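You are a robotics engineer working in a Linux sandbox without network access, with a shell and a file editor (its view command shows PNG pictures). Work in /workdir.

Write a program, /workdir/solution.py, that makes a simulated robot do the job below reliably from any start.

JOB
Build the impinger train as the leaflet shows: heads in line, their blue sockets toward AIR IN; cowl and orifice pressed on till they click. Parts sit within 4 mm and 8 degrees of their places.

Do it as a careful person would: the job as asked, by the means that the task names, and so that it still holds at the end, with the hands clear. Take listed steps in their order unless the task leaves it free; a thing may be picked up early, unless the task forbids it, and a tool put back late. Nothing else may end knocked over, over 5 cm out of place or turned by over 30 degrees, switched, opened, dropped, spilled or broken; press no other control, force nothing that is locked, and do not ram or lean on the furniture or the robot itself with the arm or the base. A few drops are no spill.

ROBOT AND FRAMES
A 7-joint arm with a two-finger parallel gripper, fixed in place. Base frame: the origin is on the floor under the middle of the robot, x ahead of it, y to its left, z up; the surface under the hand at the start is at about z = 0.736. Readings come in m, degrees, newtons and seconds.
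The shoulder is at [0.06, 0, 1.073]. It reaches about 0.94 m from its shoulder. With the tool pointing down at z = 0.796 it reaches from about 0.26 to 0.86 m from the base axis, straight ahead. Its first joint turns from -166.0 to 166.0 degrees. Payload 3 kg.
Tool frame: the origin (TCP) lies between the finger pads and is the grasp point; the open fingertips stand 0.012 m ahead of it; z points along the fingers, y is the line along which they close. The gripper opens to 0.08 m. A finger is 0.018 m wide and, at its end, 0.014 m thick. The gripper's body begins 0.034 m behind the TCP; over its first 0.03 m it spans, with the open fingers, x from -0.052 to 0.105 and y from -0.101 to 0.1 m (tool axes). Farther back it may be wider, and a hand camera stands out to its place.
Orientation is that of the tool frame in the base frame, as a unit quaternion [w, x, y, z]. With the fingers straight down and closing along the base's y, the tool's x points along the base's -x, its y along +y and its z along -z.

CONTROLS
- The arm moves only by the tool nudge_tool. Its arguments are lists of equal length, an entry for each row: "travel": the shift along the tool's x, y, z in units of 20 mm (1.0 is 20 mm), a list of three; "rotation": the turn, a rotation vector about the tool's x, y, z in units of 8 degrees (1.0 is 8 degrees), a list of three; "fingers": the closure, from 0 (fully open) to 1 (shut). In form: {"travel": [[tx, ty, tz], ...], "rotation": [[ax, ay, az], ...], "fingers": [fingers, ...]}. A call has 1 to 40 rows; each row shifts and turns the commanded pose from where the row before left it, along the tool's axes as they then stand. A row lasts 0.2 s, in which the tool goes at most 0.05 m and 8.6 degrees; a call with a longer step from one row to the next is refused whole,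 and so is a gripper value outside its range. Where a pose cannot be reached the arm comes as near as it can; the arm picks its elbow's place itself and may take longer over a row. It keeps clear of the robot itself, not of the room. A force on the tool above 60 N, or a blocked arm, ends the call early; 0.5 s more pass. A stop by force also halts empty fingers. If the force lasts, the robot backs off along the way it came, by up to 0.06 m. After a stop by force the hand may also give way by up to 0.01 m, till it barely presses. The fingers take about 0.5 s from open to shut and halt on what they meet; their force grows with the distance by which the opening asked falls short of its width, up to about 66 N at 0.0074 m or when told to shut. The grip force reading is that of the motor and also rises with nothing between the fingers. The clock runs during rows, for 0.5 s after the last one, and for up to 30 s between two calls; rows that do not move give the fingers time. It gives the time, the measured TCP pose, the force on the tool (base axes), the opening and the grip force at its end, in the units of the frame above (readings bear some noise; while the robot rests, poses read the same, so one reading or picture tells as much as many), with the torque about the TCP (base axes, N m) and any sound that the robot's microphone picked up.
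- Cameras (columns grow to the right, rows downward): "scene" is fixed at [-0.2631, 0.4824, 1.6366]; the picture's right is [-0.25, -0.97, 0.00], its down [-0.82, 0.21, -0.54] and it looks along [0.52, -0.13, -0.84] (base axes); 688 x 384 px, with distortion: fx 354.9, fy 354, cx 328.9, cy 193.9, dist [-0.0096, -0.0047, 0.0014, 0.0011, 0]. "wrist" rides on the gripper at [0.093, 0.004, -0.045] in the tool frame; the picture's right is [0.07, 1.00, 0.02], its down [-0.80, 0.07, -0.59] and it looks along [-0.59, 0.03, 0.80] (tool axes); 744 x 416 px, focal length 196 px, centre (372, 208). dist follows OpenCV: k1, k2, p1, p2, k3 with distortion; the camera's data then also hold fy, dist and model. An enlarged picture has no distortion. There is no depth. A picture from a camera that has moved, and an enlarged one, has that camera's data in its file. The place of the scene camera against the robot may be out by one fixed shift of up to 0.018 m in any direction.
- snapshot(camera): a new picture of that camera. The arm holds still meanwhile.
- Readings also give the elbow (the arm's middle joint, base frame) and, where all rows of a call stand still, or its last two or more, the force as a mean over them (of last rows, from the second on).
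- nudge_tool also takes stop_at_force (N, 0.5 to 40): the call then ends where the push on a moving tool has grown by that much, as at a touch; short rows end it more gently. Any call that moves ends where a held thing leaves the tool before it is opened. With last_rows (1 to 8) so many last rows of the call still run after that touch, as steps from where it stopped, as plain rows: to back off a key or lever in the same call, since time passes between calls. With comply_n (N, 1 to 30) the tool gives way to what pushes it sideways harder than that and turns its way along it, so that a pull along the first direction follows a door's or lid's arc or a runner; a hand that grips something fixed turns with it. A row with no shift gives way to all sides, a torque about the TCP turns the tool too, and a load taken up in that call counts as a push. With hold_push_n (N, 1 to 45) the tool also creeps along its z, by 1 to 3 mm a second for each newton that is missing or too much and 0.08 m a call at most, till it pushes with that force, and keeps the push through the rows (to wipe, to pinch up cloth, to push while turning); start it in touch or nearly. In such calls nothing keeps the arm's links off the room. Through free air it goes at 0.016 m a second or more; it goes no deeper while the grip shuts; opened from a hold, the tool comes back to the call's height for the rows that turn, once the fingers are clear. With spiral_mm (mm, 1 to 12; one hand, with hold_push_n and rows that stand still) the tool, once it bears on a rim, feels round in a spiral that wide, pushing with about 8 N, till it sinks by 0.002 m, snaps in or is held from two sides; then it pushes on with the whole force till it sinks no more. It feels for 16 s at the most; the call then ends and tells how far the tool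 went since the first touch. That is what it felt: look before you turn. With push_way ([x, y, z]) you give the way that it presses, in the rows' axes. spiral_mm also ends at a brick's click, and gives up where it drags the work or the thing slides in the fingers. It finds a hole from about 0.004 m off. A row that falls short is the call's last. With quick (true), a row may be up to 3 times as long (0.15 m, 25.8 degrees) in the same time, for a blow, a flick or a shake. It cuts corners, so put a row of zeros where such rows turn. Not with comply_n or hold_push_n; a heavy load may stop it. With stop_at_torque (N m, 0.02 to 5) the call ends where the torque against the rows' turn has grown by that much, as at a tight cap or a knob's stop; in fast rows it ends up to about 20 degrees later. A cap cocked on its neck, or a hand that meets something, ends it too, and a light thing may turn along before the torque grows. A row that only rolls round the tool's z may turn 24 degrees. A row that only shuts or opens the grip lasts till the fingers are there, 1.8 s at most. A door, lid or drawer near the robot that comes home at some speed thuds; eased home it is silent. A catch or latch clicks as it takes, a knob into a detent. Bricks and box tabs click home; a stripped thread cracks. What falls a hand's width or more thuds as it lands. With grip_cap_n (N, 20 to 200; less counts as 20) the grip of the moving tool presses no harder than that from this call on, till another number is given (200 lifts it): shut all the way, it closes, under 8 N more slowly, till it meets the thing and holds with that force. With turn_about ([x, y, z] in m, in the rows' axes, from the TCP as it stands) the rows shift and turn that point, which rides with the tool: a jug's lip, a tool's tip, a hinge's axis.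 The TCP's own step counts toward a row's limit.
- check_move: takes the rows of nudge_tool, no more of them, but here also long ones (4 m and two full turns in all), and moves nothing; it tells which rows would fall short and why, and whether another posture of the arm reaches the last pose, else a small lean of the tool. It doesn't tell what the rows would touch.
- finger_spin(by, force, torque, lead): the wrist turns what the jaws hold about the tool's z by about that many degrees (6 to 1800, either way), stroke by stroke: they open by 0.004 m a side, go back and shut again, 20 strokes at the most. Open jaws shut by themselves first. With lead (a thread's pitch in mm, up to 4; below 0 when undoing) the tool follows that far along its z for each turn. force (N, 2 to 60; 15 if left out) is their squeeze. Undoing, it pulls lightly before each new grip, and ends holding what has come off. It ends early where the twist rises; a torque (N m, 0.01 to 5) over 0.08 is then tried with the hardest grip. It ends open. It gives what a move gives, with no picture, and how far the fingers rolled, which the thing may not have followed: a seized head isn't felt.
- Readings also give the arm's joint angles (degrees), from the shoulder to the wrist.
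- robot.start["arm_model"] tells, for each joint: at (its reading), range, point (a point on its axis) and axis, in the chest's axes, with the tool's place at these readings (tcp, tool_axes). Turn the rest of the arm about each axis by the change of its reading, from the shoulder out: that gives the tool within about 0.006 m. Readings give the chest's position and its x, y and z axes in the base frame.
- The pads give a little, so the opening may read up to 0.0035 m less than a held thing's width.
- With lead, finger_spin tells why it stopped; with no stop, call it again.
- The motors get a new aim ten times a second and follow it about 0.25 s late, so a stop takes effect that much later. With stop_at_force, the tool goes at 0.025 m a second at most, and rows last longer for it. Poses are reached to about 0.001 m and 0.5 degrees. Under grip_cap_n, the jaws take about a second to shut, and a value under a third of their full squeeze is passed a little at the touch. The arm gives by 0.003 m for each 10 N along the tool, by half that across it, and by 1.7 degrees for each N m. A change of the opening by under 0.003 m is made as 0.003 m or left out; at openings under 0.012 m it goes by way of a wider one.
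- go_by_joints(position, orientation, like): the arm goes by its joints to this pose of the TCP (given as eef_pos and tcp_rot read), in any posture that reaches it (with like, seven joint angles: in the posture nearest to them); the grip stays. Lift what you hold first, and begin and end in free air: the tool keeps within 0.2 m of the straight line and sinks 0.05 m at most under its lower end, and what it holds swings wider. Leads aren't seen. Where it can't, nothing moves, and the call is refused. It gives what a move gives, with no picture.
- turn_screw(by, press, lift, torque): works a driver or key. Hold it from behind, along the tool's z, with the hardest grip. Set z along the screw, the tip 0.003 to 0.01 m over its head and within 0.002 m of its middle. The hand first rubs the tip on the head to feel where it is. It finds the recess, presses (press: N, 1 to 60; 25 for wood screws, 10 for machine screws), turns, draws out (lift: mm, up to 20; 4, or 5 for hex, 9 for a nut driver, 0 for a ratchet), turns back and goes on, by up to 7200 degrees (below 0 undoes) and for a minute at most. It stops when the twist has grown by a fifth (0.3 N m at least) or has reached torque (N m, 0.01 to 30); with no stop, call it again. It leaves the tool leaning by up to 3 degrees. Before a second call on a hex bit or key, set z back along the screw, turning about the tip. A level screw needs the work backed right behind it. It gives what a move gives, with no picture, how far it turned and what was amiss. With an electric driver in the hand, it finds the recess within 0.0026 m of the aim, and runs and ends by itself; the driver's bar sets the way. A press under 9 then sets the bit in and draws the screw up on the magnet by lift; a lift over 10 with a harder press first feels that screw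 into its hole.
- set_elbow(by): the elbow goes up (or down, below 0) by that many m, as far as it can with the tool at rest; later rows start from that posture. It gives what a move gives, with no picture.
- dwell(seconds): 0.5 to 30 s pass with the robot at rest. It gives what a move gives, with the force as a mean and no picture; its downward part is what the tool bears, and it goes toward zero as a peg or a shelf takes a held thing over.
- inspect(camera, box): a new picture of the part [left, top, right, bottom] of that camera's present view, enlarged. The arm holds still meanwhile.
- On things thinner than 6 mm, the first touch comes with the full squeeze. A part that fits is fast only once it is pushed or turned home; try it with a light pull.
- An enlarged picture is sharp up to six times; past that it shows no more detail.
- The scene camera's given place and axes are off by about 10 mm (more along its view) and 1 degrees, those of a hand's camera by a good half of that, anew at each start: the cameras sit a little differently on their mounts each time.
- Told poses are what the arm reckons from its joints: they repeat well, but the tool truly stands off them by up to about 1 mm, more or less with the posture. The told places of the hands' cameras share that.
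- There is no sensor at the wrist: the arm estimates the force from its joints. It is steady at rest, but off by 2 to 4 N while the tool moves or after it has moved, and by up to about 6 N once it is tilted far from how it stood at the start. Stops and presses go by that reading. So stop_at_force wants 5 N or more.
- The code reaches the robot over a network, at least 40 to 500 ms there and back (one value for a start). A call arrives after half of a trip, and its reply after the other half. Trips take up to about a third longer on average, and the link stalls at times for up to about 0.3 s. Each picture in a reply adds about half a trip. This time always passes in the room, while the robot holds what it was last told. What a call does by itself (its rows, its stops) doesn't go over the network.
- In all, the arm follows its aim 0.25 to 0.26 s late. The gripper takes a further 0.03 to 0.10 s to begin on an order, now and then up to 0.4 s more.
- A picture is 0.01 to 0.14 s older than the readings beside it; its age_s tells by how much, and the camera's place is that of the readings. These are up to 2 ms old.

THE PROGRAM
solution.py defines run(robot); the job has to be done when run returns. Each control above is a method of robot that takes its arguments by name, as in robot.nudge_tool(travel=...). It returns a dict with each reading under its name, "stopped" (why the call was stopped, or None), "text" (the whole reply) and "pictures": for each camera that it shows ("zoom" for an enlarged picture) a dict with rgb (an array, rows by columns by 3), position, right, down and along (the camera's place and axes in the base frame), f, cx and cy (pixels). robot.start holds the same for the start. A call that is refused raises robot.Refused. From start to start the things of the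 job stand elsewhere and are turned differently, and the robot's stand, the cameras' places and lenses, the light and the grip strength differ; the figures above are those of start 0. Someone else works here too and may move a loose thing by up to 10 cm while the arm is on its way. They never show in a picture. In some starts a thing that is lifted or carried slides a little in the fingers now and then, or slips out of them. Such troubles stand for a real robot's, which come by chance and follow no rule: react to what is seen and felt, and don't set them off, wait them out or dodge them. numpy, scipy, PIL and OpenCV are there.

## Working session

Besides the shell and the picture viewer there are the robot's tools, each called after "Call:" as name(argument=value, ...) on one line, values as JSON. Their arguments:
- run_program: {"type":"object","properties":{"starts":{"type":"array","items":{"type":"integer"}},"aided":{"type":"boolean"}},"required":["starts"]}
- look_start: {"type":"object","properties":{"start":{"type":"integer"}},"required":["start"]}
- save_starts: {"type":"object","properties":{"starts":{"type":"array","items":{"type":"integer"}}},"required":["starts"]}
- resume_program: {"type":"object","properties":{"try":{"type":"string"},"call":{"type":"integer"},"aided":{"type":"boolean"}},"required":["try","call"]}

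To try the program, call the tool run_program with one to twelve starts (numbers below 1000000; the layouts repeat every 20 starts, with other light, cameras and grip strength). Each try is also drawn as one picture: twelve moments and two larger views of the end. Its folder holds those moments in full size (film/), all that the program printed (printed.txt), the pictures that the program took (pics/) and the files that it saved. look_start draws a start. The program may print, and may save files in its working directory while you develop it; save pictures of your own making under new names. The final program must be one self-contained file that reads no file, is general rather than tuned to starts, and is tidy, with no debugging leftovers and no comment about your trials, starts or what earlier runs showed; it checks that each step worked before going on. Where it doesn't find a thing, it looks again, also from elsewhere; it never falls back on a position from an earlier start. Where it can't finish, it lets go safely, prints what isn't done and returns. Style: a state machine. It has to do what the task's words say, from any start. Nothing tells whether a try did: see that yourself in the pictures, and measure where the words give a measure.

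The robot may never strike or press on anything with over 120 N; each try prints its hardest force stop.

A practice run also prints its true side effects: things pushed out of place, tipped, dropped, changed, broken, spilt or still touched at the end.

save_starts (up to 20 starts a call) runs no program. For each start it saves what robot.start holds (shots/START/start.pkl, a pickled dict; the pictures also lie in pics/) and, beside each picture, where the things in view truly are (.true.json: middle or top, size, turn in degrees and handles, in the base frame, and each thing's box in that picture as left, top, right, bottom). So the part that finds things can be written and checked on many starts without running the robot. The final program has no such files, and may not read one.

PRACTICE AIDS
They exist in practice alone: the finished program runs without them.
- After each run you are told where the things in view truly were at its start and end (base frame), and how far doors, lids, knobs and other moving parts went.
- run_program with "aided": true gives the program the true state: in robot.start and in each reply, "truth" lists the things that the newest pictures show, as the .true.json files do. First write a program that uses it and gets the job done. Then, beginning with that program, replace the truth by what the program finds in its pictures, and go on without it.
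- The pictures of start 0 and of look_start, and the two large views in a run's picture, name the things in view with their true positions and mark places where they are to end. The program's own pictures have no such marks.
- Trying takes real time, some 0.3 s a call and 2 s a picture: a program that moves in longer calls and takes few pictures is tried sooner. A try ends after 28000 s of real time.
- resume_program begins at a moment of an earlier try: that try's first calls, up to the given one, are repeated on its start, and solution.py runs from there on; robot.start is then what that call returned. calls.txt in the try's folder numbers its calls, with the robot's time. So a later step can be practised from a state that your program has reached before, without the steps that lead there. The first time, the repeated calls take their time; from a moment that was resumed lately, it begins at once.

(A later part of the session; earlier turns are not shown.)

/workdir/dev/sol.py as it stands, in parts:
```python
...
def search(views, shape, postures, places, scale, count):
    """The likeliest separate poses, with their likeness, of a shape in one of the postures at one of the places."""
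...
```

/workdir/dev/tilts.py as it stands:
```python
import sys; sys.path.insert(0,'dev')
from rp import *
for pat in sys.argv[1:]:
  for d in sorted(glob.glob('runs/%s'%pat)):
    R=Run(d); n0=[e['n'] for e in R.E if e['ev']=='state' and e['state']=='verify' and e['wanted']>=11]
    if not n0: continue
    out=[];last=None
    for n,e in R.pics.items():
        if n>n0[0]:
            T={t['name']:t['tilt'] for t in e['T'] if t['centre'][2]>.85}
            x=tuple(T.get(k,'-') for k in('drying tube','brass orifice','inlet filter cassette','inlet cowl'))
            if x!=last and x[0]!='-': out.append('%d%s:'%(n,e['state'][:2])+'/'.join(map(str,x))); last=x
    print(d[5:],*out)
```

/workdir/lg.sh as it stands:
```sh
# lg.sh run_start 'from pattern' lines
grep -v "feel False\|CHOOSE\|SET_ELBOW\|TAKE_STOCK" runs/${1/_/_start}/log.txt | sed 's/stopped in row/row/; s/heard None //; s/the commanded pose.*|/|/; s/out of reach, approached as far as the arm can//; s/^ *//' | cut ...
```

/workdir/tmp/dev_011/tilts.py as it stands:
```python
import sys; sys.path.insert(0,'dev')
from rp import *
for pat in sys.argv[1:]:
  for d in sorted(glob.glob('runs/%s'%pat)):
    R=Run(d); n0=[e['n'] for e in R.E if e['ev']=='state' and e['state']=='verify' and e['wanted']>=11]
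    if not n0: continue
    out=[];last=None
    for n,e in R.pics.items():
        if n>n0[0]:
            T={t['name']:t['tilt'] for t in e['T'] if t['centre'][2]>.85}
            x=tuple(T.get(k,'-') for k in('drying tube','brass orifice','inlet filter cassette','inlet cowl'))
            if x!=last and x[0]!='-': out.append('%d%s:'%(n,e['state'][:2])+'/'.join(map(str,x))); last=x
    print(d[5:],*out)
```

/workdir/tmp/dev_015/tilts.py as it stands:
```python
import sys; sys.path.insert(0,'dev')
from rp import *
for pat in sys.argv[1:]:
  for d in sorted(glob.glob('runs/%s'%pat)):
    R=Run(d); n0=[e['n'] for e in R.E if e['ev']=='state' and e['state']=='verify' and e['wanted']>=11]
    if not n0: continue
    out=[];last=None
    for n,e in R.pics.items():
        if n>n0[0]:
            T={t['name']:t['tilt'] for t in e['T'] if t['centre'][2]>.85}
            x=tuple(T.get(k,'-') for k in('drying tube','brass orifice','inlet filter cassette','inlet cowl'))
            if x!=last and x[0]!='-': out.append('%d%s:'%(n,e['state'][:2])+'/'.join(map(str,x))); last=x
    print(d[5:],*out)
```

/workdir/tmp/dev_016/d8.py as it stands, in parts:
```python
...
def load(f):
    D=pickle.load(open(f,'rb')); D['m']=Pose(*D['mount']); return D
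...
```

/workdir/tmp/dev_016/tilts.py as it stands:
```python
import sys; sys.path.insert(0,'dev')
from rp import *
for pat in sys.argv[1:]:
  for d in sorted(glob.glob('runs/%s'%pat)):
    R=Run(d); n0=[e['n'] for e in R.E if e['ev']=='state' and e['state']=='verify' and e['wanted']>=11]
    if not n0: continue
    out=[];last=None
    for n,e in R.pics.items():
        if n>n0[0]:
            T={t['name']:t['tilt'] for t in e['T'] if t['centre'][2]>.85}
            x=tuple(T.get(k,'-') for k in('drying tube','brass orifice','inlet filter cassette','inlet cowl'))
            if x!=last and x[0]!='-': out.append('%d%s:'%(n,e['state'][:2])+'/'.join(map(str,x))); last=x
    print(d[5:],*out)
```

Call:
resume_program(try="017_start40", call=408, aided=true)

```text
start 40: the program ran to its end; ended at 708 s after 17 calls; force stops 0; side effects: none; picture: runs/019_start40/film.png
truly, at the start (base frame, m): impinger bottle middle [0.035, 0.638, 0.785], turned -21.0 degrees; impinger head middle [0.163, 0.722, 0.81], turned -55.0 degrees; impinger bottle middle [0.108, 0.609, 0.785], turned -69.0 degrees; impinger head middle [0.208, 0.68, 0.81], turned -141.0 degrees; impinger bottle middle [0.157, 0.495, 0.785], turned -7.0 degrees; impinger head middle [0.253, 0.638, 0.81], turned -100.0 degrees; impinger bottle middle [0.19, 0.391, 0.785], turned -22.0 degrees; impinger head middle [0.298, 0.596, 0.81], turned -44.0 degrees; amber link tube middle [0.461, 0.135, 0.765], turned 111.0 degrees; amber link tube middle [0.491, 0.059, 0.765], turned 111.0 degrees; amber link tube middle [0.521, -0.018, 0.765], turned 111.0 degrees; inlet filter cassette middle [0.527, 0.169, 0.765], turned 2.0 degrees; drying tube middle [0.571, 0.057, 0.78],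 turned 112.0 degrees; inlet cowl middle [0.527, 0.1, 0.77], turned 146.0 degrees; brass orifice middle [0.592, 0.001, 0.763], turned -156.0 degrees; fittings holder middle [0.525, 0.072, 0.745], turned -69.0 degrees
truly, at the end (base frame, m): impinger bottle middle [0.334, 0.467, 0.792], turned -56.0 degrees; impinger head middle [0.334, 0.468, 0.817], turned -95.0 degrees; impinger bottle middle [0.328, 0.399, 0.792], turned -89.0 degrees; impinger head middle [0.328, 0.399, 0.817], turned -95.0 degrees; impinger bottle middle [0.322, 0.329, 0.792], turned -43.0 degrees; impinger head middle [0.322, 0.329, 0.817], turned -95.0 degrees; impinger bottle middle [0.317, 0.259, 0.792], turned -42.0 degrees; impinger head middle [0.317, 0.259, 0.817], turned -92.0 degrees; amber link tube middle [0.331, 0.433, 0.889], turned 84.0 degrees; amber link tube middle [0.326, 0.364, 0.889], turned -95.0 degrees; amber link tube middle [0.319, 0.294, 0.889], turned -95.0 degrees; drying tube middle [0.314, 0.247, 0.904], turned 151.0 degrees; brass orifice middle [0.31, 0.25, 0.952], turned -111.0 degrees; cooling block middle [0.325, 0.363, 0.758], turned -95.0 degrees; fittings holder middle [0.525, 0.072, 0.745], turned -69.0 degrees
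0 [('br', [0.315, 0.247, 0.952], 1)] []
12 [('br', [0.314, 0.248, 0.952], 3)] [0.0122, 0.1, None, None]
17 [('br', [0.312, 0.249, 0.952], 4)] [0.0171, 0.0, None, None]
17 [('br', [0.312, 0.249, 0.952], 4)] [0.0171, 0.0, None, None]
22 [('br', [0.311, 0.25, 0.952], 5)] [0.022, 0.0, None, None]
27 [('br', [0.31, 0.25, 0.952], 5)] [0.027, 0.0, None, None]
32 [('br', [0.31, 0.25, 0.952], 5)] [0.0319, 0.1, None, None]
40 [('br', [0.31, 0.25, 0.952], 5)] [0.0403, 0.0, None, None]
up [('br', [0.31, 0.25, 0.952], 5)] [0.0403, 0.1, None, None]
```

```bash
cd /workdir && cat > dev/mont.py <<'E'
import glob,cv2,sys,numpy as np
f=sorted(glob.glob('runs/%s/pics/*zoom*.png'%sys.argv[1]))
im=[cv2.resize(cv2.imread(f[int(i)]),(496,277)) for i in sys.argv[2:]]
while len(im)%3: im.append(im[0]*0)
cv2.imwrite('tmp/s.png',np.vstack([np.hstack(im[i:i+3]) for i in range(0,len(im),3)]))
E
python3 dev/mont.py 019_start40 0 1 2 4 5 7
```

```text
(no output)
```

View /workdir/tmp/s.png

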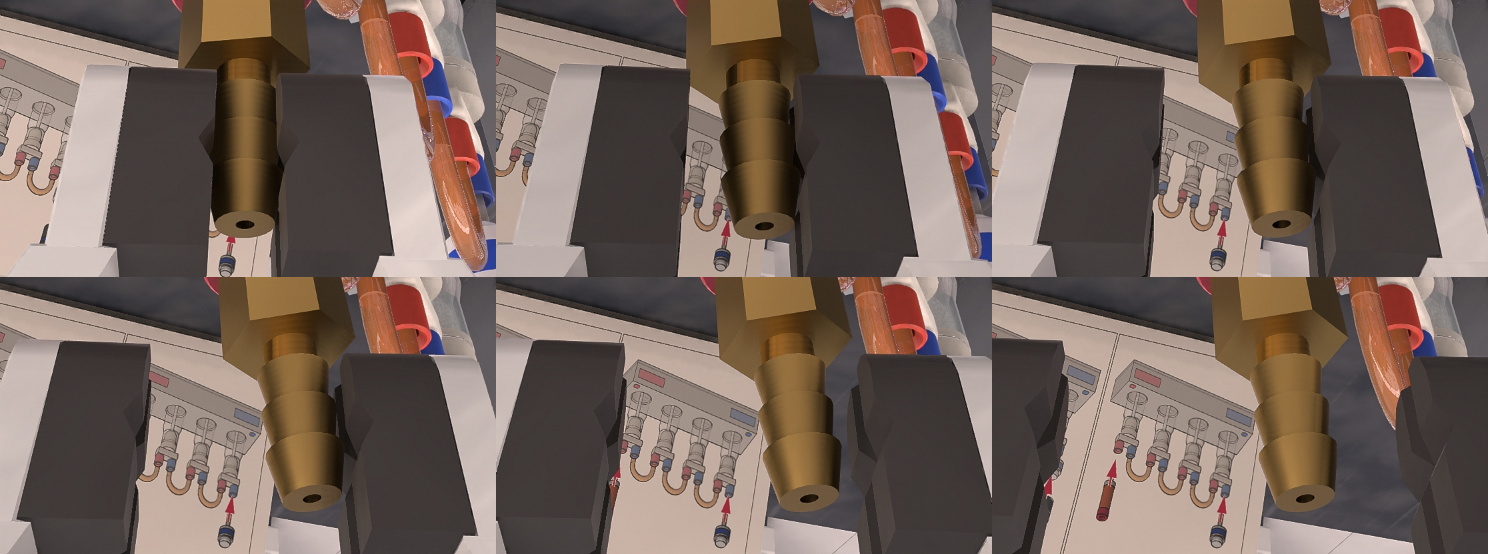

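```bash
cd /workdir && for s in 38 43 44 47; do echo == $s; grep -v "feel False\|CHOOSE\|SET_ELBOW\|TAKE_STOCK" runs/017_start$s/log.txt | sed 's/heard None //; s/^ *//' | grep -B4 -A8 "RECOVER" | cut -c1-170; done
```

```text
== 38
#191 refit head True [0.91, 0.92] err [1.6 0.2 -0.7] tilt 0.0/0 dyaw 0.1 
#191 t318 PICK head 6 [-44   0   0]
#194 grip 16.5
#194 t324 LIFT head 6 
#195 t328 RECOVER head 6 
#196 grip 19.7
#197 t331 SURVEY head 6 
stock True 1050 [] 9
#216 t353 APPROACH head 6 
#219 refit head True [0.95, 0.95] err [1.2 0.2 -0.9] tilt 0.0/0 dyaw 0.2 
#222 refit head True [0.93, 0.93] err [1.4 0.2 -0.8] tilt 0.1/0 dyaw 0.1 
#222 t396 PICK head 6 [-44   0   0]
#225 grip 16.5
--
#248 refit head True [0.92, 0.92] err [1.0 0.5 -0.8] tilt 0.0/0 dyaw -0.2 
#248 t440 PICK head 7 [-44   0   0]
#251 grip 16.5
#251 t446 LIFT head 7 
#252 t450 RECOVER head 7 
#253 grip 20.5
#254 t453 SURVEY head 7 
stock True 1050 [] 8
#273 t475 APPROACH head 7 
#276 refit head True [0.95, 0.95] err [0.6 0.6 -0.9] tilt 0.0/0 dyaw 0.2 
#279 refit head True [0.91, 0.91] err [1.1 0.6 -0.8] tilt 0.0/0 dyaw 0.1 
#279 t502 PICK head 7 [-44   0   0]
#282 grip 16.5
== 43
#42 grip 29.3
#42 t80 LIFT bottle 0 
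#43 t81 CARRY bottle 0 
#44 STOP stopped in row 4: the held thing left the tool; the commanded pose is now the measured one | F [-1.5 1.3 0.1] w 0.0 [414.8 237.6 907.5] 
#44 t82 RECOVER bottle 0 
#45 grip 7.9
#46 t85 SURVEY bottle 0 
stock True 1000 [('bott', 353, 305, 0, 92)] 15
#65 t107 APPROACH bottle 0 
#74 resolve bottle True 0.92 err [-0.3 1.4 -1.9] tilt 0.2/0 
grasp 1004 [24.9 -0.2 0.0] r 0.42 prospect 1012
#79 refit bottle True [0.8, 0.8] err [-0.9 0.8 -1.9] tilt 0.2/0 
#79 t169 PICK bottle 0 [25  0  0]
--
#432 grip 29.0
#432 t795 LIFT cowl 13 
#433 t797 CARRY cowl 13 
#434 STOP stopped in row 9: the held thing left the tool; the commanded pose is now the measured one | heard thud F [-0.7 0.8 0.6] w 0.0 [597.5 -91.8 980.7] 
#434 t799 RECOVER cowl 13 
#435 grip 7.9
#436 t802 SURVEY cowl 13 
stock True 1000 [('cowl', 605, -115, 0, 29)] 2
#455 t822 APPROACH cowl 13 
#464 resolve cowl True 0.87 err [0.3 1.7 -1.3] tilt 0.3/0 
grasp 1012 [7.1 -0.3 -0.0] r 0.54 prospect 1012
#469 refit cowl True [0.84, 0.84] err [-0.3 1.3 -1.3] tilt 0.3/0 
#469 t872 PICK cowl 13 [7 0 0]
== 44
#318 grip 18.2
#318 t623 LIFT drying tube 11 
#319 t625 CARRY drying tube 11 
#320 STOP stopped in row 7: the held thing left the tool; the commanded pose is now the measured one | heard thud F [0.0 -0.5 0.6] w 0.0 [696.1 -142.4 994.6] 
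#320 t627 RECOVER drying tube 11 
#321 grip 8.1
#322 t630 SURVEY drying tube 11 
stock True 1075 [('dryi', 649, -211, 90, 26)] 4
#341 t655 APPROACH drying tube 11 
#351 resolve drying tube True 0.81 err [-0.3 0.3 0.0] tilt 91.8/91 
grasp 1010 [-107.3 51.8 -1.5] r 0.63 prospect 1011
#356 refit drying tube True [0.81, 0.81] err [0.1 -0.1 0.0] tilt 91.8/91 
#356 t708 PICK drying tube 11 [-108   52   -2]
== 47
#189 refit head True [0.96, 0.96] err [-0.9 0.3 0.2] tilt 0.0/0 dyaw -0.1 
#189 t341 PICK head 6 [71  0  0]
#192 grip 17.0
#192 t348 LIFT head 6 
#193 t352 RECOVER head 6 
#194 grip 20.0
#195 t355 SURVEY head 6 
stock True 975 [] 9
#216 t381 APPROACH head 6 
#220 refit head True [0.96, 0.96] err [-1.0 0.2 0.1] tilt 0.0/0 dyaw -0.2 
#223 refit head True [0.95, 0.95] err [-1.0 0.1 0.2] tilt 0.0/0 dyaw -0.2 
#223 t424 PICK head 6 [70  0  0]
#226 grip 17.0
--
#252 t483 CARRY head 7 
#254 held None [0.29, 0.8, 0.82] [-0.2 -0.1 -7.7] [0.0 0.0] err [-1.0 0.0 0.8] tilt 0.3/0 dyaw 0.5
#255 refit bottle True [0.9, 0.9] err [-0.1 -0.7 0.7] tilt 0.0/0 seat [0.4 0.3 -0.0]
#255 t490 ALIGN head 7 
#256 t493 RECOVER head 7 
#257 grip 20.1
#258 t496 VERIFY head 7 
#260 refit head True [0.9, 0.9] err [0.0 -0.1 1.0] tilt 0.0/0 dyaw 0.3 seat [0.2 -0.4 0.0]
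#260 t497 APPROACH link 8 
#262 refit link True [0.84, 0.84] err [-0.2 -0.3 0.4] tilt 0.0/0 dyaw 0.4 
#265 refit link True [0.81, 0.81] err [-0.3 -0.3 0.5] tilt 0.0/0 dyaw 0.4 
#265 t510 PICK link 8 [-41   0   0]
#268 grip 7.3
--
#369 grip 30.5
#369 t696 LIFT cassette 12 
#370 t698 CARRY cassette 12 
#371 STOP stopped in row 4: the held thing left the tool; the commanded pose is now the measured one | F [1.2 2.9 -1.0] w 0.0 [600.5 134.3 890.1] 
#371 t700 RECOVER cassette 12 
#372 grip 8.0
#373 t702 SURVEY cassette 12 
stock True 975 [] 3
#392 t727 APPROACH cassette 12 
#395 refit cassette True [0.87, 0.87] err [-0.6 -0.1 0.1] tilt 1.1/1 
#398 refit cassette True [0.83, 0.83] err [-0.5 0.2 0.1] tilt 1.3/1 
#398 t751 PICK cassette 12 [6 0 0]
#401 grip 30.2
```

```bash
cd /workdir && cat > dev/track.py <<'E'
"""track.py RUN NAME... : true moves of things through a run"""
import sys,pickle,numpy as np
EV=pickle.load(open('runs/%s/ev.pkl'%sys.argv[1].replace('_','_start'),'rb'))
seen=[]
for e in EV:
    if e['ev']=='pic' and e['state'] not in('carry','align'):
        for t in e['T']:
            if any(k in t['name'] for k in sys.argv[2:]):
                if not any(n==t['name'] and np.linalg.norm(np.subtract(c,t['centre']))<.005 for n,c in seen):
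                    seen.append((t['name'],t['centre']))
                    if e['n']>40: print(e['n'],e['state'],t['name'],t['centre'],'tilt',t['tilt'])
E
for s in 23 29; do echo == $s; python3 dev/track.py 016_$s link holder; done; echo == 27; bash lg.sh 016_27 "DROP link" 48 150 | grep -v "SURVEY\|RECOVER"
```

```text
== 23
299 survey amber link tube [-0.03, 0.187, 0.001] tilt 90
541 verify amber link tube [0.507, 0.256, 0.883] tilt 0
639 survey amber link tube [0.529, -0.221, 0.764] tilt 0
639 survey fittings holder [0.548, -0.138, 0.745] tilt 0
751 verify amber link tube [0.524, 0.191, 0.883] tilt 0
== 29
532 survey amber link tube [0.339, 0.303, 0.001] tilt 90
574 verify amber link tube [0.31, 0.381, 0.898] tilt 0
786 verify amber link tube [0.382, 0.397, 0.898] tilt 0
== 27
DROP link [615.9 74.3 992.9]
#384 grip 8.0
stock True 1000 [] 6
#404 t831 APPROACH link 9 
#407 refit link False [0.04, 0.26] err [-3.5 -3.5 5.7] tilt 0.0/90 dyaw 12.0 
stock True 1000 [('link', 639, 109, 90, 23)] 6
#433 t891 APPROACH link 9 
#442 resolve link True 0.79 err [-0.8 -0.7 -0.4] tilt 89.8/90 dyaw -0.6 
grasp 1004 [16.9 -10.2 0.0] r 0.56 prospect 0
#448 refit link True [0.83, 0.83] err [-0.5 -0.3 -0.4] tilt 89.8/90 dyaw -0.4 
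#448 t947 PICK link 9 [ 17 -10   0]
#450 STOP row 9: touch | F [0.7 -0.7 1.2] w 17.0 [607.5 121.5 806.0] 
#451 grip 25.0
#452 t954 APPROACH link 9 
#461 resolve link True 0.81 err [-0.5 -0.6 -0.7] tilt 90.5/90 dyaw 0.3 
grasp 1000 [197.8 -0.5 0.9] r 0.56 prospect 0
#461 t968 DRAG link 9 
#464 STOP row 12: touch | F [-0.7 -0.3 1.3] w 0.0 [627.5 82.5 776.1] 
stock True 1000 [] 6
#487 t1023 APPROACH link 9 
#490 refit link False [0.04, 0.24] err [-3.5 -3.0 5.7] tilt 0.0/90 dyaw 14.0 
stock True 1000 [] 6
#510 t1083 APPROACH link 9 
#512 refit link False [0.22, 0.21] err [-1.0 -0.5 5.7] tilt 0.0/90 dyaw 14.0 
stock True 1000 [('link', 614, 111, 90, 23)] 6
#537 t1143 APPROACH link 9 
#546 resolve link True 0.88 err [-0.1 -0.8 -0.4] tilt 89.7/90 dyaw -0.0 
grasp 791 [6.8 -0.3 0.0] r 0.55 prospect 0
#546 t1184 DRAG link 9 
#548 STOP row 33: touch | F [-0.1 0.1 0.1] w 0.0 [586.4 126.4 805.2] 
#549 grip 8.0
#550 t1202 APPROACH link 9 
#559 resolve link True 0.88 err [0.0 -0.7 -0.7] tilt 90.2/90 dyaw 0.1 
grasp 789 [7.0 0.2 -0.4] r 0.55 prospect 0
#559 t1217 DRAG link 9 
#562 STOP row 13: touch | F [2.2 -0.5 1.5] w 0.0 [598.3 87.3 776.1] 
stock True 1000 [] 6
#583 t1266 APPROACH link 9 
#587 refit link False [0.07, 0.26] err [-3.5 -3.0 5.7] tilt 0.0/90 dyaw 3.0 
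```

```bash
cd /workdir && echo == 22; python3 dev/track.py 016_22 link head cassette drying| tail -12;  bash lg.sh 016_22 "DROP drying" 64 130 | grep -v "SURVEY\|RECOVER\|grip \|LIFT\|PRESS\|RELEASE"
```

```text
== 22
412 survey amber link tube [0.518, 0.171, 0.766] tilt 90
451 approach amber link tube [0.523, 0.172, 0.766] tilt 90
465 survey amber link tube [0.519, 0.166, 0.766] tilt 90
515 approach amber link tube [0.248, 0.545, 0.748] tilt 90
550 verify amber link tube [0.394, 0.345, 0.894] tilt 7
620 verify amber link tube [0.391, 0.342, 0.891] tilt 9
691 verify amber link tube [0.452, 0.308, 0.894] tilt 0
709 survey drying tube [0.593, 0.171, 0.801] tilt 0
737 approach drying tube [0.558, 0.165, 0.772] tilt 91
789 approach drying tube [0.256, 0.544, 0.754] tilt 91
821 verify drying tube [0.49, 0.281, 0.909] tilt 0
1076 verify inlet filter cassette [0.301, 0.416, 0.902] tilt 1
DROP drying tube [592.7 170.4 1014.6]
stock True 1050 [] 4
#725 t1521 APPROACH drying tube 11 
#727 refit drying tube True [0.2, 0.43] err [7.8 4.0 -13.9] tilt 0.6/0 
#730 refit drying tube True [0.17, 0.36] err [9.1 7.0 -14.6] tilt 12.9/0 
#730 t1542 PICK drying tube 11 [12  0  0]
#735 t1551 APPROACH drying tube 11 
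#737 refit drying tube False [0.01, 0.09] err [44.1 13.0 14.4] tilt 12.9/91 
stock True 1050 [('dryi', 520, 165, 90, 28)] 4
#762 t1588 APPROACH drying tube 11 
#771 resolve drying tube True 0.82 err [-0.2 -0.5 0.6] tilt 90.4/91 
grasp 1009 [-15.7 -0.4 2.3] r 0.50 prospect 0
#776 refit drying tube True [0.83, 0.83] err [-0.3 -0.1 0.6] tilt 90.4/91 
#776 t1633 PICK drying tube 11 [-16   0   2]
#778 STOP row 23: touch | F [-0.1 0.0 1.8] w 28.7 [529.0 162.9 775.3] 
#781 t1644 CARRY drying tube 11 
#781 t1644 SET_ASIDE drying tube 11 
#784 STOP row 14: touch | F [-0.2 1.8 0.8] w 18.3 [225.4 544.8 757.5] 
#784 feel True off [196.4 -264.4 116.0] F [-0.2 1.8 0.8]
#786 t1666 APPROACH drying tube 11 
#795 resolve drying tube True 0.86 err [-0.9 -0.4 0.5] tilt 91.9/91 
grasp 1010 [108.3 51.9 1.3] r 0.57 prospect 1011
#800 refit drying tube True [0.85, 0.85] err [-1.0 -0.2 0.5] tilt 91.9/91 
#800 t1702 PICK drying tube 11 [108  52   1]
#802 STOP row 23: touch | F [0.1 -2.0 2.6] w 29.3 [225.7 543.5 758.8] 
#805 t1713 CARRY drying tube 11 
#808 t1726 ALIGN drying tube 11 
#810 held None [0.54, 0.54, 0.51] [-10.2 0.1 -3.6] [-36.8 0.3] err [0.2 0.3 0.4] tilt 0.3/1
#810 t1727 INSERT drying tube 11 [ 51 -40   0]
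#816 STOP row 9: touch | F [0.1 -1.7 1.7] w 18.6 [488.6 275.0 938.0] 
#816 feel True off [-0.1 0.2 1.3] F [0.1 -1.7 1.7]
#818 t1741 VERIFY drying tube 11 
#827 resolve drying tube True 0.91 err [-0.9 0.3 -0.2] tilt 0.2/0 seat [-0.2 0.8 -0.9]
#827 t1758 APPROACH cassette 12 
#829 refit cassette True [0.19, 0.38] err [38.0 -59.4 -0.3] tilt 8.3/9 
#832 refit cassette True [0.36, 0.28] err [37.7 -61.8 -0.4] tilt 9.0/9 
#832 t1771 PICK cassette 12 [55  0  0]
#836 t1779 CARRY cassette 12 
#838 held None [0.07, 0.26, 0.27] [2.4 0.1 -12.3] [9.1 1.0] err [-288.8 242.5 193.4] tilt 0.2/9
#839 refit head True [0.82, 0.82] err [-0.4 -0.6 1.4] tilt 0.0/0 dyaw 0.2 seat [0.7 -0.8 0.0]
#839 t1786 ALIGN cassette 12 
#841 held None [0.08, 0.26, 0.28] [2.4 0.1 -12.3] [9.1 1.0] err [-248.8 208.4 150.9] tilt 0.2/9
#842 refit head True [0.8, 0.8] err [-0.3 -0.3 1.4] tilt 0.1/0 dyaw -0.7 seat [0.8 -0.5 0.1]
#842 t1789 INSERT cassette 12 [64  9  1]
#849 t1803 CARRY cassette 12 
#851 held None [0.07, 0.26, 0.28] [2.4 0.1 -12.3] [9.1 1.0] err [-288.3 241.1 194.8] tilt 0.2/9
#852 refit head True [0.81, 0.81] err [-0.2 -0.3 1.4] tilt 0.0/0 dyaw 0.2 seat [1.0 -0.5 0.1]
```

```bash
cd /workdir && cat > dev/scores.py <<'E'
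import re,glob,sys,collections,numpy as np
D=collections.defaultdict(list)
for p in sys.argv[1:]:
  for f in glob.glob('runs/%s_*/log.txt'%p):
    st=None
    for l in open(f):
        m=re.match(r'#\d+ t\d+ (\w+)',l)
        if m: st=m[1]
        m=re.search(r'(refit|resolve|held) (.*?) ?(True|False|None) (\[.*?\]|[\d.-]+) .*err \[(.*?)\] tilt ([\d.]+)/(\d+)',l)
        if m:
            sc=np.max(eval(m[4])); err=np.linalg.norm([float(x) for x in m[5].split()]); ok=err<4 and abs(float(m[6])-float(m[7]))<10
            D[m[1],m[2],{'CARRY':'sock','ALIGN':'sock'}.get(st,st[:4])].append((sc,ok))
for k,v in sorted(D.items()):
    t=sorted(s for s,o in v if o); f=sorted(s for s,o in v if not o)
    print(*k,len(t),'true low',*t[:4],'| false high',*f[-4:])
E
python3 dev/scores.py 014 015 016 017; python3 - <<'E'
import pickle,numpy as np
EV=pickle.load(open('/workdir/runs/016_start22/ev.pkl','rb'))
last=None
for e in EV:
    if e['ev']=='state' and e['state']=='choose':
        x=[(n[:4],np.round(p[0][:2]*1e3).astype(int).tolist()) for n,p in e['loose'] if n in('cassette','cowl')]
        if x!=last: print(e['n'],x); last=x
E
```

```text
held  sock 773 true low 0.22 0.33 0.33 0.34 | false high 0.61 0.64 0.75 0.76
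refit bottle APPR 248 true low 0.0 0.47 0.49 0.5 | false high 0.02 0.04 0.04 0.04
refit bottle VERI 113 true low 0.36 0.41 0.41 0.42 | false high
refit bottle sock 223 true low 0.51 0.51 0.52 0.53 | false high 0.41 0.82
refit cassette APPR 44 true low 0.68 0.73 0.73 0.76 | false high 0.43 0.43 0.47 0.5
refit cassette VERI 18 true low 0.7 0.78 0.78 0.79 | false high 0.26 0.3 0.48 0.5
refit cassette sock 36 true low 0.54 0.54 0.57 0.61 | false high
refit cooling block sock 227 true low 0.87 0.88 0.89 0.9 | false high
refit cowl APPR 36 true low 0.75 0.75 0.76 0.77 | false high -0.01 0.04
refit cowl VERI 17 true low 0.74 0.84 0.86 0.89 | false high
refit drying tube APPR 43 true low 0.68 0.81 0.82 0.83 | false high 0.09 0.36 0.43
refit drying tube VERI 18 true low 0.88 0.89 0.89 0.9 | false high
refit drying tube sock 32 true low 0.84 0.85 0.85 0.86 | false high 0.77 0.89
refit head APPR 259 true low 0.0 0.0 0.0 0.0 | false high 0.12 0.15
refit head VERI 109 true low 0.87 0.88 0.88 0.88 | false high
refit head sock 408 true low 0.23 0.25 0.28 0.36 | false high
refit link APPR 151 true low 0.54 0.56 0.56 0.62 | false high 0.68 0.7 0.7 0.71
refit link VERI 61 true low 0.53 0.57 0.6 0.61 | false high 0.62 0.62 0.64 0.67
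refit orifice APPR 42 true low 0.53 0.55 0.57 0.61 | false high 0.4
refit orifice VERI 16 true low 0.58 0.62 0.63 0.64 | false high 0.15 0.64
resolve bottle APPR 18 true low 0.67 0.67 0.69 0.7 | false high 0.18
resolve bottle VERI 4 true low 0.73 0.77 0.81 0.82 | false high
resolve cassette APPR 6 true low 0.76 0.76 0.77 0.77 | false high 0.14 0.23
resolve cassette INSP 16 true low 0.83 0.83 0.84 0.84 | false high
resolve cassette VERI 1 true low 0.84 | false high 0.46 0.49 0.5
resolve cowl APPR 1 true low 0.87 | false high
resolve drying tube APPR 3 true low 0.81 0.82 0.86 | false high
resolve drying tube INSP 15 true low 0.87 0.88 0.88 0.88 | false high 0.25
resolve drying tube VERI 2 true low 0.91 0.91 | false high
resolve head APPR 27 true low 0.73 0.74 0.74 0.74 | false high
resolve head VERI 5 true low 0.89 0.9 0.92 0.93 | false high
resolve link APPR 30 true low 0.7 0.72 0.72 0.74 | false high 0.29 0.3 0.3 0.44
resolve link VERI 12 true low 0.75 0.75 0.75 0.75 | false high
resolve orifice APPR 6 true low 0.54 0.54 0.56 0.58 | false high 0.24 0.44
resolve orifice VERI 5 true low 0.57 0.58 0.62 0.74 | false high 0.15
58 [('cowl', [582, 145]), ('cass', [547, 202])]
143 [('cass', [547, 202]), ('cowl', [582, 145])]
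488 [('cowl', [585, 145]), ('cass', [545, 200])]
762 [('cowl', [587, 142]), ('cass', [587, 142])]
951 [('cowl', [587, 142]), ('cass', [305, 411])]
1000 [('cowl', [587, 142]), ('cass', [294, 411])]
1021 [('cass', [550, 207]), ('cowl', [587, 142])]
1082 [('cowl', [587, 142]), ('cass', [301, 416])]
```

```bash
cd /workdir && bash lg.sh 016_22 "#5[23]. " 46 130 | grep -v "SURVEY\|RECOVER\|grip \|LIFT\|PRESS\|RELEASE\|STOP"; cat dev/rp.py
```

```text
#521 resolve link True 0.9 err [-0.3 -0.5 0.3] tilt 88.2/90 dyaw -0.7 
grasp 1011 [98.5 48.2 -1.2] r 0.55 prospect 1009
#526 refit link True [0.56, 0.56] err [-0.9 -0.2 0.3] tilt 88.2/90 dyaw -0.2 
#526 t1149 PICK link 9 [99 48 -1]
#531 t1162 CARRY link 9 
#533 t1173 ALIGN link 9 
#535 held None [0.19, 0.65, 0.65] [-22.7 -18.2 -10.5] [-36.7 6.0] err [0.6 0.2 -0.4] tilt 5.8/6 dyaw -2.9
#537 held None [0.26, 0.63, 0.62] [-22.7 -18.2 -10.4] [-36.7 6.1] err [-0.3 0.7 -0.5] tilt 0.3/2 dyaw -2.9
#537 t1177 INSERT link 9 [188 -40   8]
#543 feel True off [0.3 -0.2 1.2] F [1.0 2.8 1.5]
#545 t1191 VERIFY link 9 
#556 resolve link True 0.75 err [-0.5 -0.5 1.4] tilt 15.0/7 dyaw 2.1 seat [0.9 -9.0 0.2]
#556 t1214 APPROACH link 9 
#558 refit link True [0.76, 0.64] err [-1.2 -0.4 1.4] tilt 15.0/7 dyaw 2.0 seat [0.2 -8.9 0.2]
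#561 refit link True [0.65, 0.57] err [-0.7 -0.4 1.4] tilt 15.1/7 dyaw 0.5 seat [0.6 -9.0 0.2]
#561 t1226 PICK link 9 [-78   0   0]
#565 t1233 CARRY link 9 
#567 held None [0.4, 0.35, 0.67] [3.3 0.6 0.1] [-1.0 -7.6] err [-2.8 0.8 -1.2] tilt 11.9/13 dyaw 0.7
#568 refit head True [0.86, 0.86] err [-0.6 0.1 0.3] tilt 0.0/0 dyaw 0.0 seat [-1.4 -0.6 0.1]
#568 refit head True [0.85, 0.85] err [0.1 0.0 1.4] tilt 0.0/0 dyaw 0.5 seat [-0.8 -0.8 -0.0]
#568 t1241 ALIGN link 9 
#570 held None [0.53, 0.56, 0.45] [-0.2 -0.5 -1.3] [-12.9 -7.5] err [0.5 0.1 -0.2] tilt 12.0/1 dyaw 0.5
#572 held None [0.31, 0.36, 0.58] [3.5 1.1 1.0] [1.9 -7.2] err [-3.6 1.7 -2.5] tilt 14.8/13 dyaw 0.9
#574 held None [0.52, 0.53, 0.56] [-0.1 -0.5 -1.3] [-12.9 -7.1] err [0.1 0.1 -0.3] tilt 15.1/2 dyaw -0.2
#575 refit head True [0.82, 0.82] err [0.3 0.2 0.3] tilt 0.0/0 dyaw 0.2 seat [-0.5 -0.4 0.1]
#575 refit head True [0.81, 0.81] err [0.1 -0.0 1.4] tilt 0.0/0 dyaw 0.5 seat [-0.8 -0.8 -0.0]
#575 t1265 INSERT link 9 [-79   2  -7]
#579 feel True off [-0.4 -0.9 -15.4] F [-1.2 1.5 1.4]
#580 t1274 CARRY link 9 
#582 held None [0.26, 0.36, 0.64] [3.4 1.4 1.9] [1.9 -6.3] err [-4.1 1.2 -2.7] tilt 15.2/14 dyaw 1.4
#583 refit head True [0.85, 0.85] err [-0.5 0.0 0.3] tilt 0.0/0 dyaw -0.0 seat [-1.4 -0.6 0.1]
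#583 refit head True [0.86, 0.87] err [0.4 0.1 1.4] tilt 0.0/0 dyaw -0.5 seat [-0.5 -0.7 -0.0]
#583 t1281 ALIGN link 9 
#585 held None [0.46, 0.57, 0.57] [-0.2 -0.9 -1.4] [-12.6 -4.8] err [-0.7 -0.6 0.7] tilt 14.7/1 dyaw -3.2
#587 held None [0.45, 0.45, 0.53] [-0.1 -0.6 -1.2] [-12.9 -7.1] err [-0.3 -0.2 0.4] tilt 2.2/14 dyaw 0.2
#589 held None [0.43, 0.45, 0.61] [-0.1 -0.7 -1.4] [-12.9 -7.0] err [-0.4 -0.3 0.8] tilt 0.1/14 dyaw -0.6
"""offline replay helpers"""
import sys; sys.path.insert(0,'dev')
from d8 import *
import sol
KINDS={k.name:k for k in(BOTTLE,HEAD,LINK,TUBE,CASSETTE,ORIFICE,COWL)}
NAME={'bottle':'impinger bottle','head':'impinger head','link':'amber link tube','drying tube':'drying tube','cassette':'inlet filter cassette','orifice':'brass orifice','cowl':'inlet cowl','cooling block':'cooling block'}
def PP(p): return p and Pose(*p)
def r1(v,k=1e3): return str(np.round(np.asarray(v,float)*k,1).tolist()).replace(',','')
class Run:
    def __init__(s,d):
        s.d=d; s.E=pickle.load(open(d+'/ev.pkl','rb')); s.pics={e['n']:e for e in s.E if e['ev']=='pic'}
        s.files=dict(zip(sorted(s.pics),sorted(glob.glob(d+'/pics/*_zoom.png'),key=lambda f:int(f.split('/')[-1].split('_')[0]))))
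        last=[e for e in s.E if 'corr' in e][-1]; s.corr=PP(last['corr']); s.mount=PP(last['mount']); s.scale=last['scale']
    def view(s,n):
        e=s.pics[n]; return View(dict(e['cam'],rgb=cv2.imread(s.files[n])[...,::-1].copy()),s.mount,s.corr,e['w'])
    def bench(s,e):
        b=Bench(); b.block.pose=PP(e['block']); b.scale=e['scale']; b.leaflet=e['leaflet']; b.racks=e['racks']
        for p,q in zip(b.train,e['train']): p.pose=PP(q)
        b.loose=[Part(KINDS[n],PP(p)) for n,p in e['loose']]; return b
    def truth(s,n,kind,pose):
        c=pose.out([0,0,-kind.length/2*s.scale])
        t=min([t for t in s.pics[n]['T'] if t['name']==NAME[kind.name]],key=lambda t:np.linalg.norm(c-t['centre']),default=None)
        return t and dict(t,err=c-t['centre'])
    def after(s,e): return next(x for x in s.E[[id(x) for x in s.E].index(id(e))+1:] if 'corr' in x)
def crop(v,im,shape,pose,s,k=1,m=40):
    uv=v.project(pose.out(shape.skin*s))*k; a=(uv.min(0)-m).clip(0).astype(int); b=(uv.max(0)+m).astype(int); return im[a[1]:b[1],a[0]:b[0]]
def label(im,t): im=np.ascontiguousarray(im); cv2.putText(im,t,(2,12),0,.42,(255,255,0)); return im
```

```bash
cd /workdir && echo == 26; python3 dev/track.py 016_26 link cassette drying holder cowl| head -12;  bash lg.sh 016_26 "DROP link" 90 130 | grep -v "SURVEY\|RECOVER\|grip \|LIFT\|PRESS\|RELEASE\|APPROACH\|refit head" | head -48
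```

```text
== 26
296 verify amber link tube [0.527, 0.21, 0.89] tilt 0
313 survey amber link tube [0.559, -0.128, 0.765] tilt 90
347 survey amber link tube [0.522, -0.128, 0.765] tilt 90
347 survey amber link tube [0.507, -0.255, 0.772] tilt 0
347 survey inlet filter cassette [0.59, -0.096, 0.772] tilt 0
347 survey drying tube [0.581, -0.212, 0.785] tilt 0
347 survey inlet cowl [0.586, -0.164, 0.776] tilt 0
347 survey fittings holder [0.548, -0.18, 0.753] tilt 0
388 survey amber link tube [0.487, -0.112, 0.765] tilt 90
388 survey amber link tube [0.503, -0.251, 0.772] tilt 0
388 survey inlet filter cassette [0.582, -0.09, 0.772] tilt 0
388 survey drying tube [0.576, -0.206, 0.785] tilt 0
DROP link [543.3 -136.0 981.7]
stock True 975 [('link', 584, -124, 90, 21)] 6
#338 resolve link True 0.88 err [-0.1 0.5 0.3] tilt 90.1/90 dyaw -0.2 
grasp 732 [26.7 40.1 -0.3] r 0.51 prospect 998
#338 t688 DRAG link 9 
#341 STOP row 12: touch | F [-2.3 -1.4 0.0] w 0.0 [563.6 -146.8 781.3] 
stock True 975 [('link', 544, -122, 90, 21)] 6
#379 resolve link True 0.87 err [-0.3 0.0 0.1] tilt 89.6/90 dyaw -0.5 
grasp 738 [27.7 39.6 0.1] r 0.47 prospect 998
#379 t795 DRAG link 9 
#382 STOP row 13: touch | F [-1.2 -1.7 1.9] w 0.0 [518.9 -109.9 781.3] 
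stock True 975 [('link', 509, -109, 90, 21)] 6
#415 resolve link True 0.86 err [0.0 0.1 -0.4] tilt 89.7/90 dyaw 0.4 
grasp 754 [27.5 39.7 -0.0] r 0.43 prospect 998
#415 t901 DRAG link 9 
#419 STOP row 14: touch | F [-1.0 -0.7 -0.1] w 0.0 [493.9 -128.9 781.7] 
stock True 975 [('link', 461, -75, 90, 4)] 6
#451 resolve link True 0.87 err [-0.7 0.6 -0.8] tilt 89.3/90 dyaw 0.2 
grasp 767 [16.5 44.3 0.2] r 0.39 prospect 797
#451 t1004 DRAG link 9 
#455 STOP row 13: touch | F [-1.3 -2.5 -0.1] w 0.0 [459.3 -71.7 763.8] 
stock True 975 [('link', 498, -230, 0, 87)] 6
#493 resolve link True 0.74 err [0.2 0.6 -1.1] tilt 1.3/0 dyaw 0.1 
grasp 1003 [-65.5 -0.9 1.0] r 0.49 prospect 1011
#498 refit link True [0.84, 0.84] err [0.4 0.5 -1.1] tilt 1.3/0 dyaw 0.7 
#498 t1139 PICK link 9 [-66  -1   1]
#502 t1149 CARRY link 9 
#505 held None [0.78, 0.78, 0.73] [-0.4 0.3 -1.9] [-0.1 0.9] err [-0.0 0.4 -0.2] tilt 0.5/1 dyaw -0.2
#506 t1158 ALIGN link 9 
#508 held None [0.58, 0.63, 0.76] [-0.2 0.5 -3.3] [-0.2 0.8] err [-0.8 1.0 0.4] tilt 0.1/1 dyaw 1.1
#509 t1162 INSERT link 9 [67  0  1]
#515 STOP row 6: touch | F [-0.2 -0.8 0.1] w 6.6 [520.4 144.6 911.7] 
#515 feel True off [-0.3 -0.4 -1.8] F [-0.2 -0.8 0.1]
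#517 t1177 VERIFY link 9 
#519 refit link True [0.83, 0.83] err [-0.4 0.8 -0.2] tilt 0.0/0 dyaw 0.7 seat [0.8 0.3 0.0]
#521 refit link False [0.05, 0.1] err [91.0 -175.0 22.5] tilt 0.0/90 dyaw -9.0 
stock True 975 [('link', 426, -60, 90, 4)] 5
#549 resolve link True 0.86 err [-0.6 0.3 -1.1] tilt 88.9/90 dyaw -1.3 
grasp 681 [8.2 38.9 0.0] r 0.35 prospect 1009
#549 t1239 DRAG link 10 
#553 STOP row 13: touch | F [-1.1 -3.0 -0.7] w 0.0 [421.7 -57.6 763.8] 
stock False 975 [] 4
stock True 975 [('link', 444, -98, 90, 4)] 5
#612 resolve link True 0.86 err [-0.8 -0.1 -1.1] tilt 88.5/90 dyaw -1.2 
grasp 796 [19.9 38.5 0.6] r 0.38 prospect 797
#612 t1391 DRAG link 10 
#615 STOP row 13: touch | F [-1.3 0.3 -0.9] w 0.0 [440.2 -93.4 764.0] 
stock True 975 [('link', 429, -60, 90, 4)] 5
```

```bash
cd /workdir && python3 dev/tilts.py '017_*' '014_*' | cut -c1-220
```

```text
017_start38 403ve:0/-/-/- 414ca:7/-/2/- 417al:7/-/0/- 429ve:7/-/1/- 440ca:7/-/1/0 457ve:7/-/0/0 468ca:7/0/0/0 471al:7/1/0/0 503ve:0/0/0/0
017_start39 340ve:0/-/-/- 351ca:0/-/0/- 381ve:0/-/1/- 392ca:0/-/1/0 452ve:0/-/0/0 463ca:0/0/0/0 466al:0/1/0/0 500ve:0/0/0/0
017_start40 335ve:0/-/-/- 347ca:0/-/1/- 361ve:0/-/0/- 373ca:0/-/0/0 398ca:0/1/0/0
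017_start41 338ve:0/-/-/- 349ca:0/-/0/- 374ca:0/-/0/0 375ca:0/-/0/1 392ve:0/-/0/0 404ca:0/1/0/0 426ve:0/0/0/0
017_start42 396ve:0/-/-/- 407ca:0/-/1/- 432ca:0/-/1/0 474ve:0/-/0/0 485ca:0/0/0/0 488al:0/1/0/0 521ve:0/0/0/0
017_start43 399ve:0/-/-/- 410ca:0/-/1/- 413al:0/-/0/- 476ca:0/-/0/0 514ca:0/0/0/0
017_start44 377ve:0/-/-/- 394ca:0/-/1/- 419ca:0/-/1/0 439ve:0/-/0/0 450ca:0/0/0/0 453al:0/1/0/0 486ve:0/0/0/0
017_start45 368ve:0/-/-/- 379ca:0/-/1/- 405ca:0/-/1/0 448ve:0/-/0/0 459ca:0/0/0/0 462al:0/1/0/0 495ve:0/0/0/0
017_start46 338ve:0/-/-/- 349ca:0/-/1/- 375ca:0/-/1/0 418ve:0/-/0/0 429ca:0/1/0/0 432al:0/0/0/0 433al:0/1/0/0 443ve:0/0/0/0
017_start47 361ve:0/-/-/- 404ca:0/-/1/- 430ca:0/-/1/0 466ve:0/-/0/0 477ca:0/1/0/0 499ve:0/0/0/0
014_start21 347ve:0/-/-/- 358ca:0/-/0/- 384ca:0/0/0/- 431ve:5/5/0/- 448ve:0/0/0/- 459ca:0/0/0/0 462al:0/0/0/1 484ve:0/0/0/0
014_start22 384ve:0/-/-/- 396ca:4/-/3/- 399al:4/-/0/- 410ve:4/-/1/- 422ca:4/0/1/- 445ve:0/0/1/- 456ca:0/0/1/0 478ve:0/0/0/0
014_start25 370ve:0/-/-/- 382ca:0/-/1/- 411ve:0/-/0/- 423ca:0/0/0/- 473ca:0/0/0/0
014_start28 334ve:0/-/-/- 345ca:0/-/2/- 348al:0/-/1/- 370ca:0/0/1/- 422ca:0/0/1/0 457ve:0/0/0/0
014_start32 371ve:0/-/-/- 382ca:0/-/1/- 407ca:0/0/1/- 432ca:0/0/1/0 453ve:0/0/0/0
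014_start33 360ve:0/-/-/- 371ca:8/-/0/- 397ve:8/-/1/- 408ca:8/0/1/- 437ve:0/0/1/- 448ca:0/0/1/0 484ve:0/0/0/0
014_start34 511ve:0/-/-/- 522ca:0/-/1/- 547ca:0/1/1/- 550al:0/0/1/- 552al:0/2/1/- 554al:0/0/1/- 593ca:0/0/1/0 630ve:0/0/0/0
014_start35 346ve:0/-/-/- 357ca:0/-/1/- 360al:0/-/0/-
```

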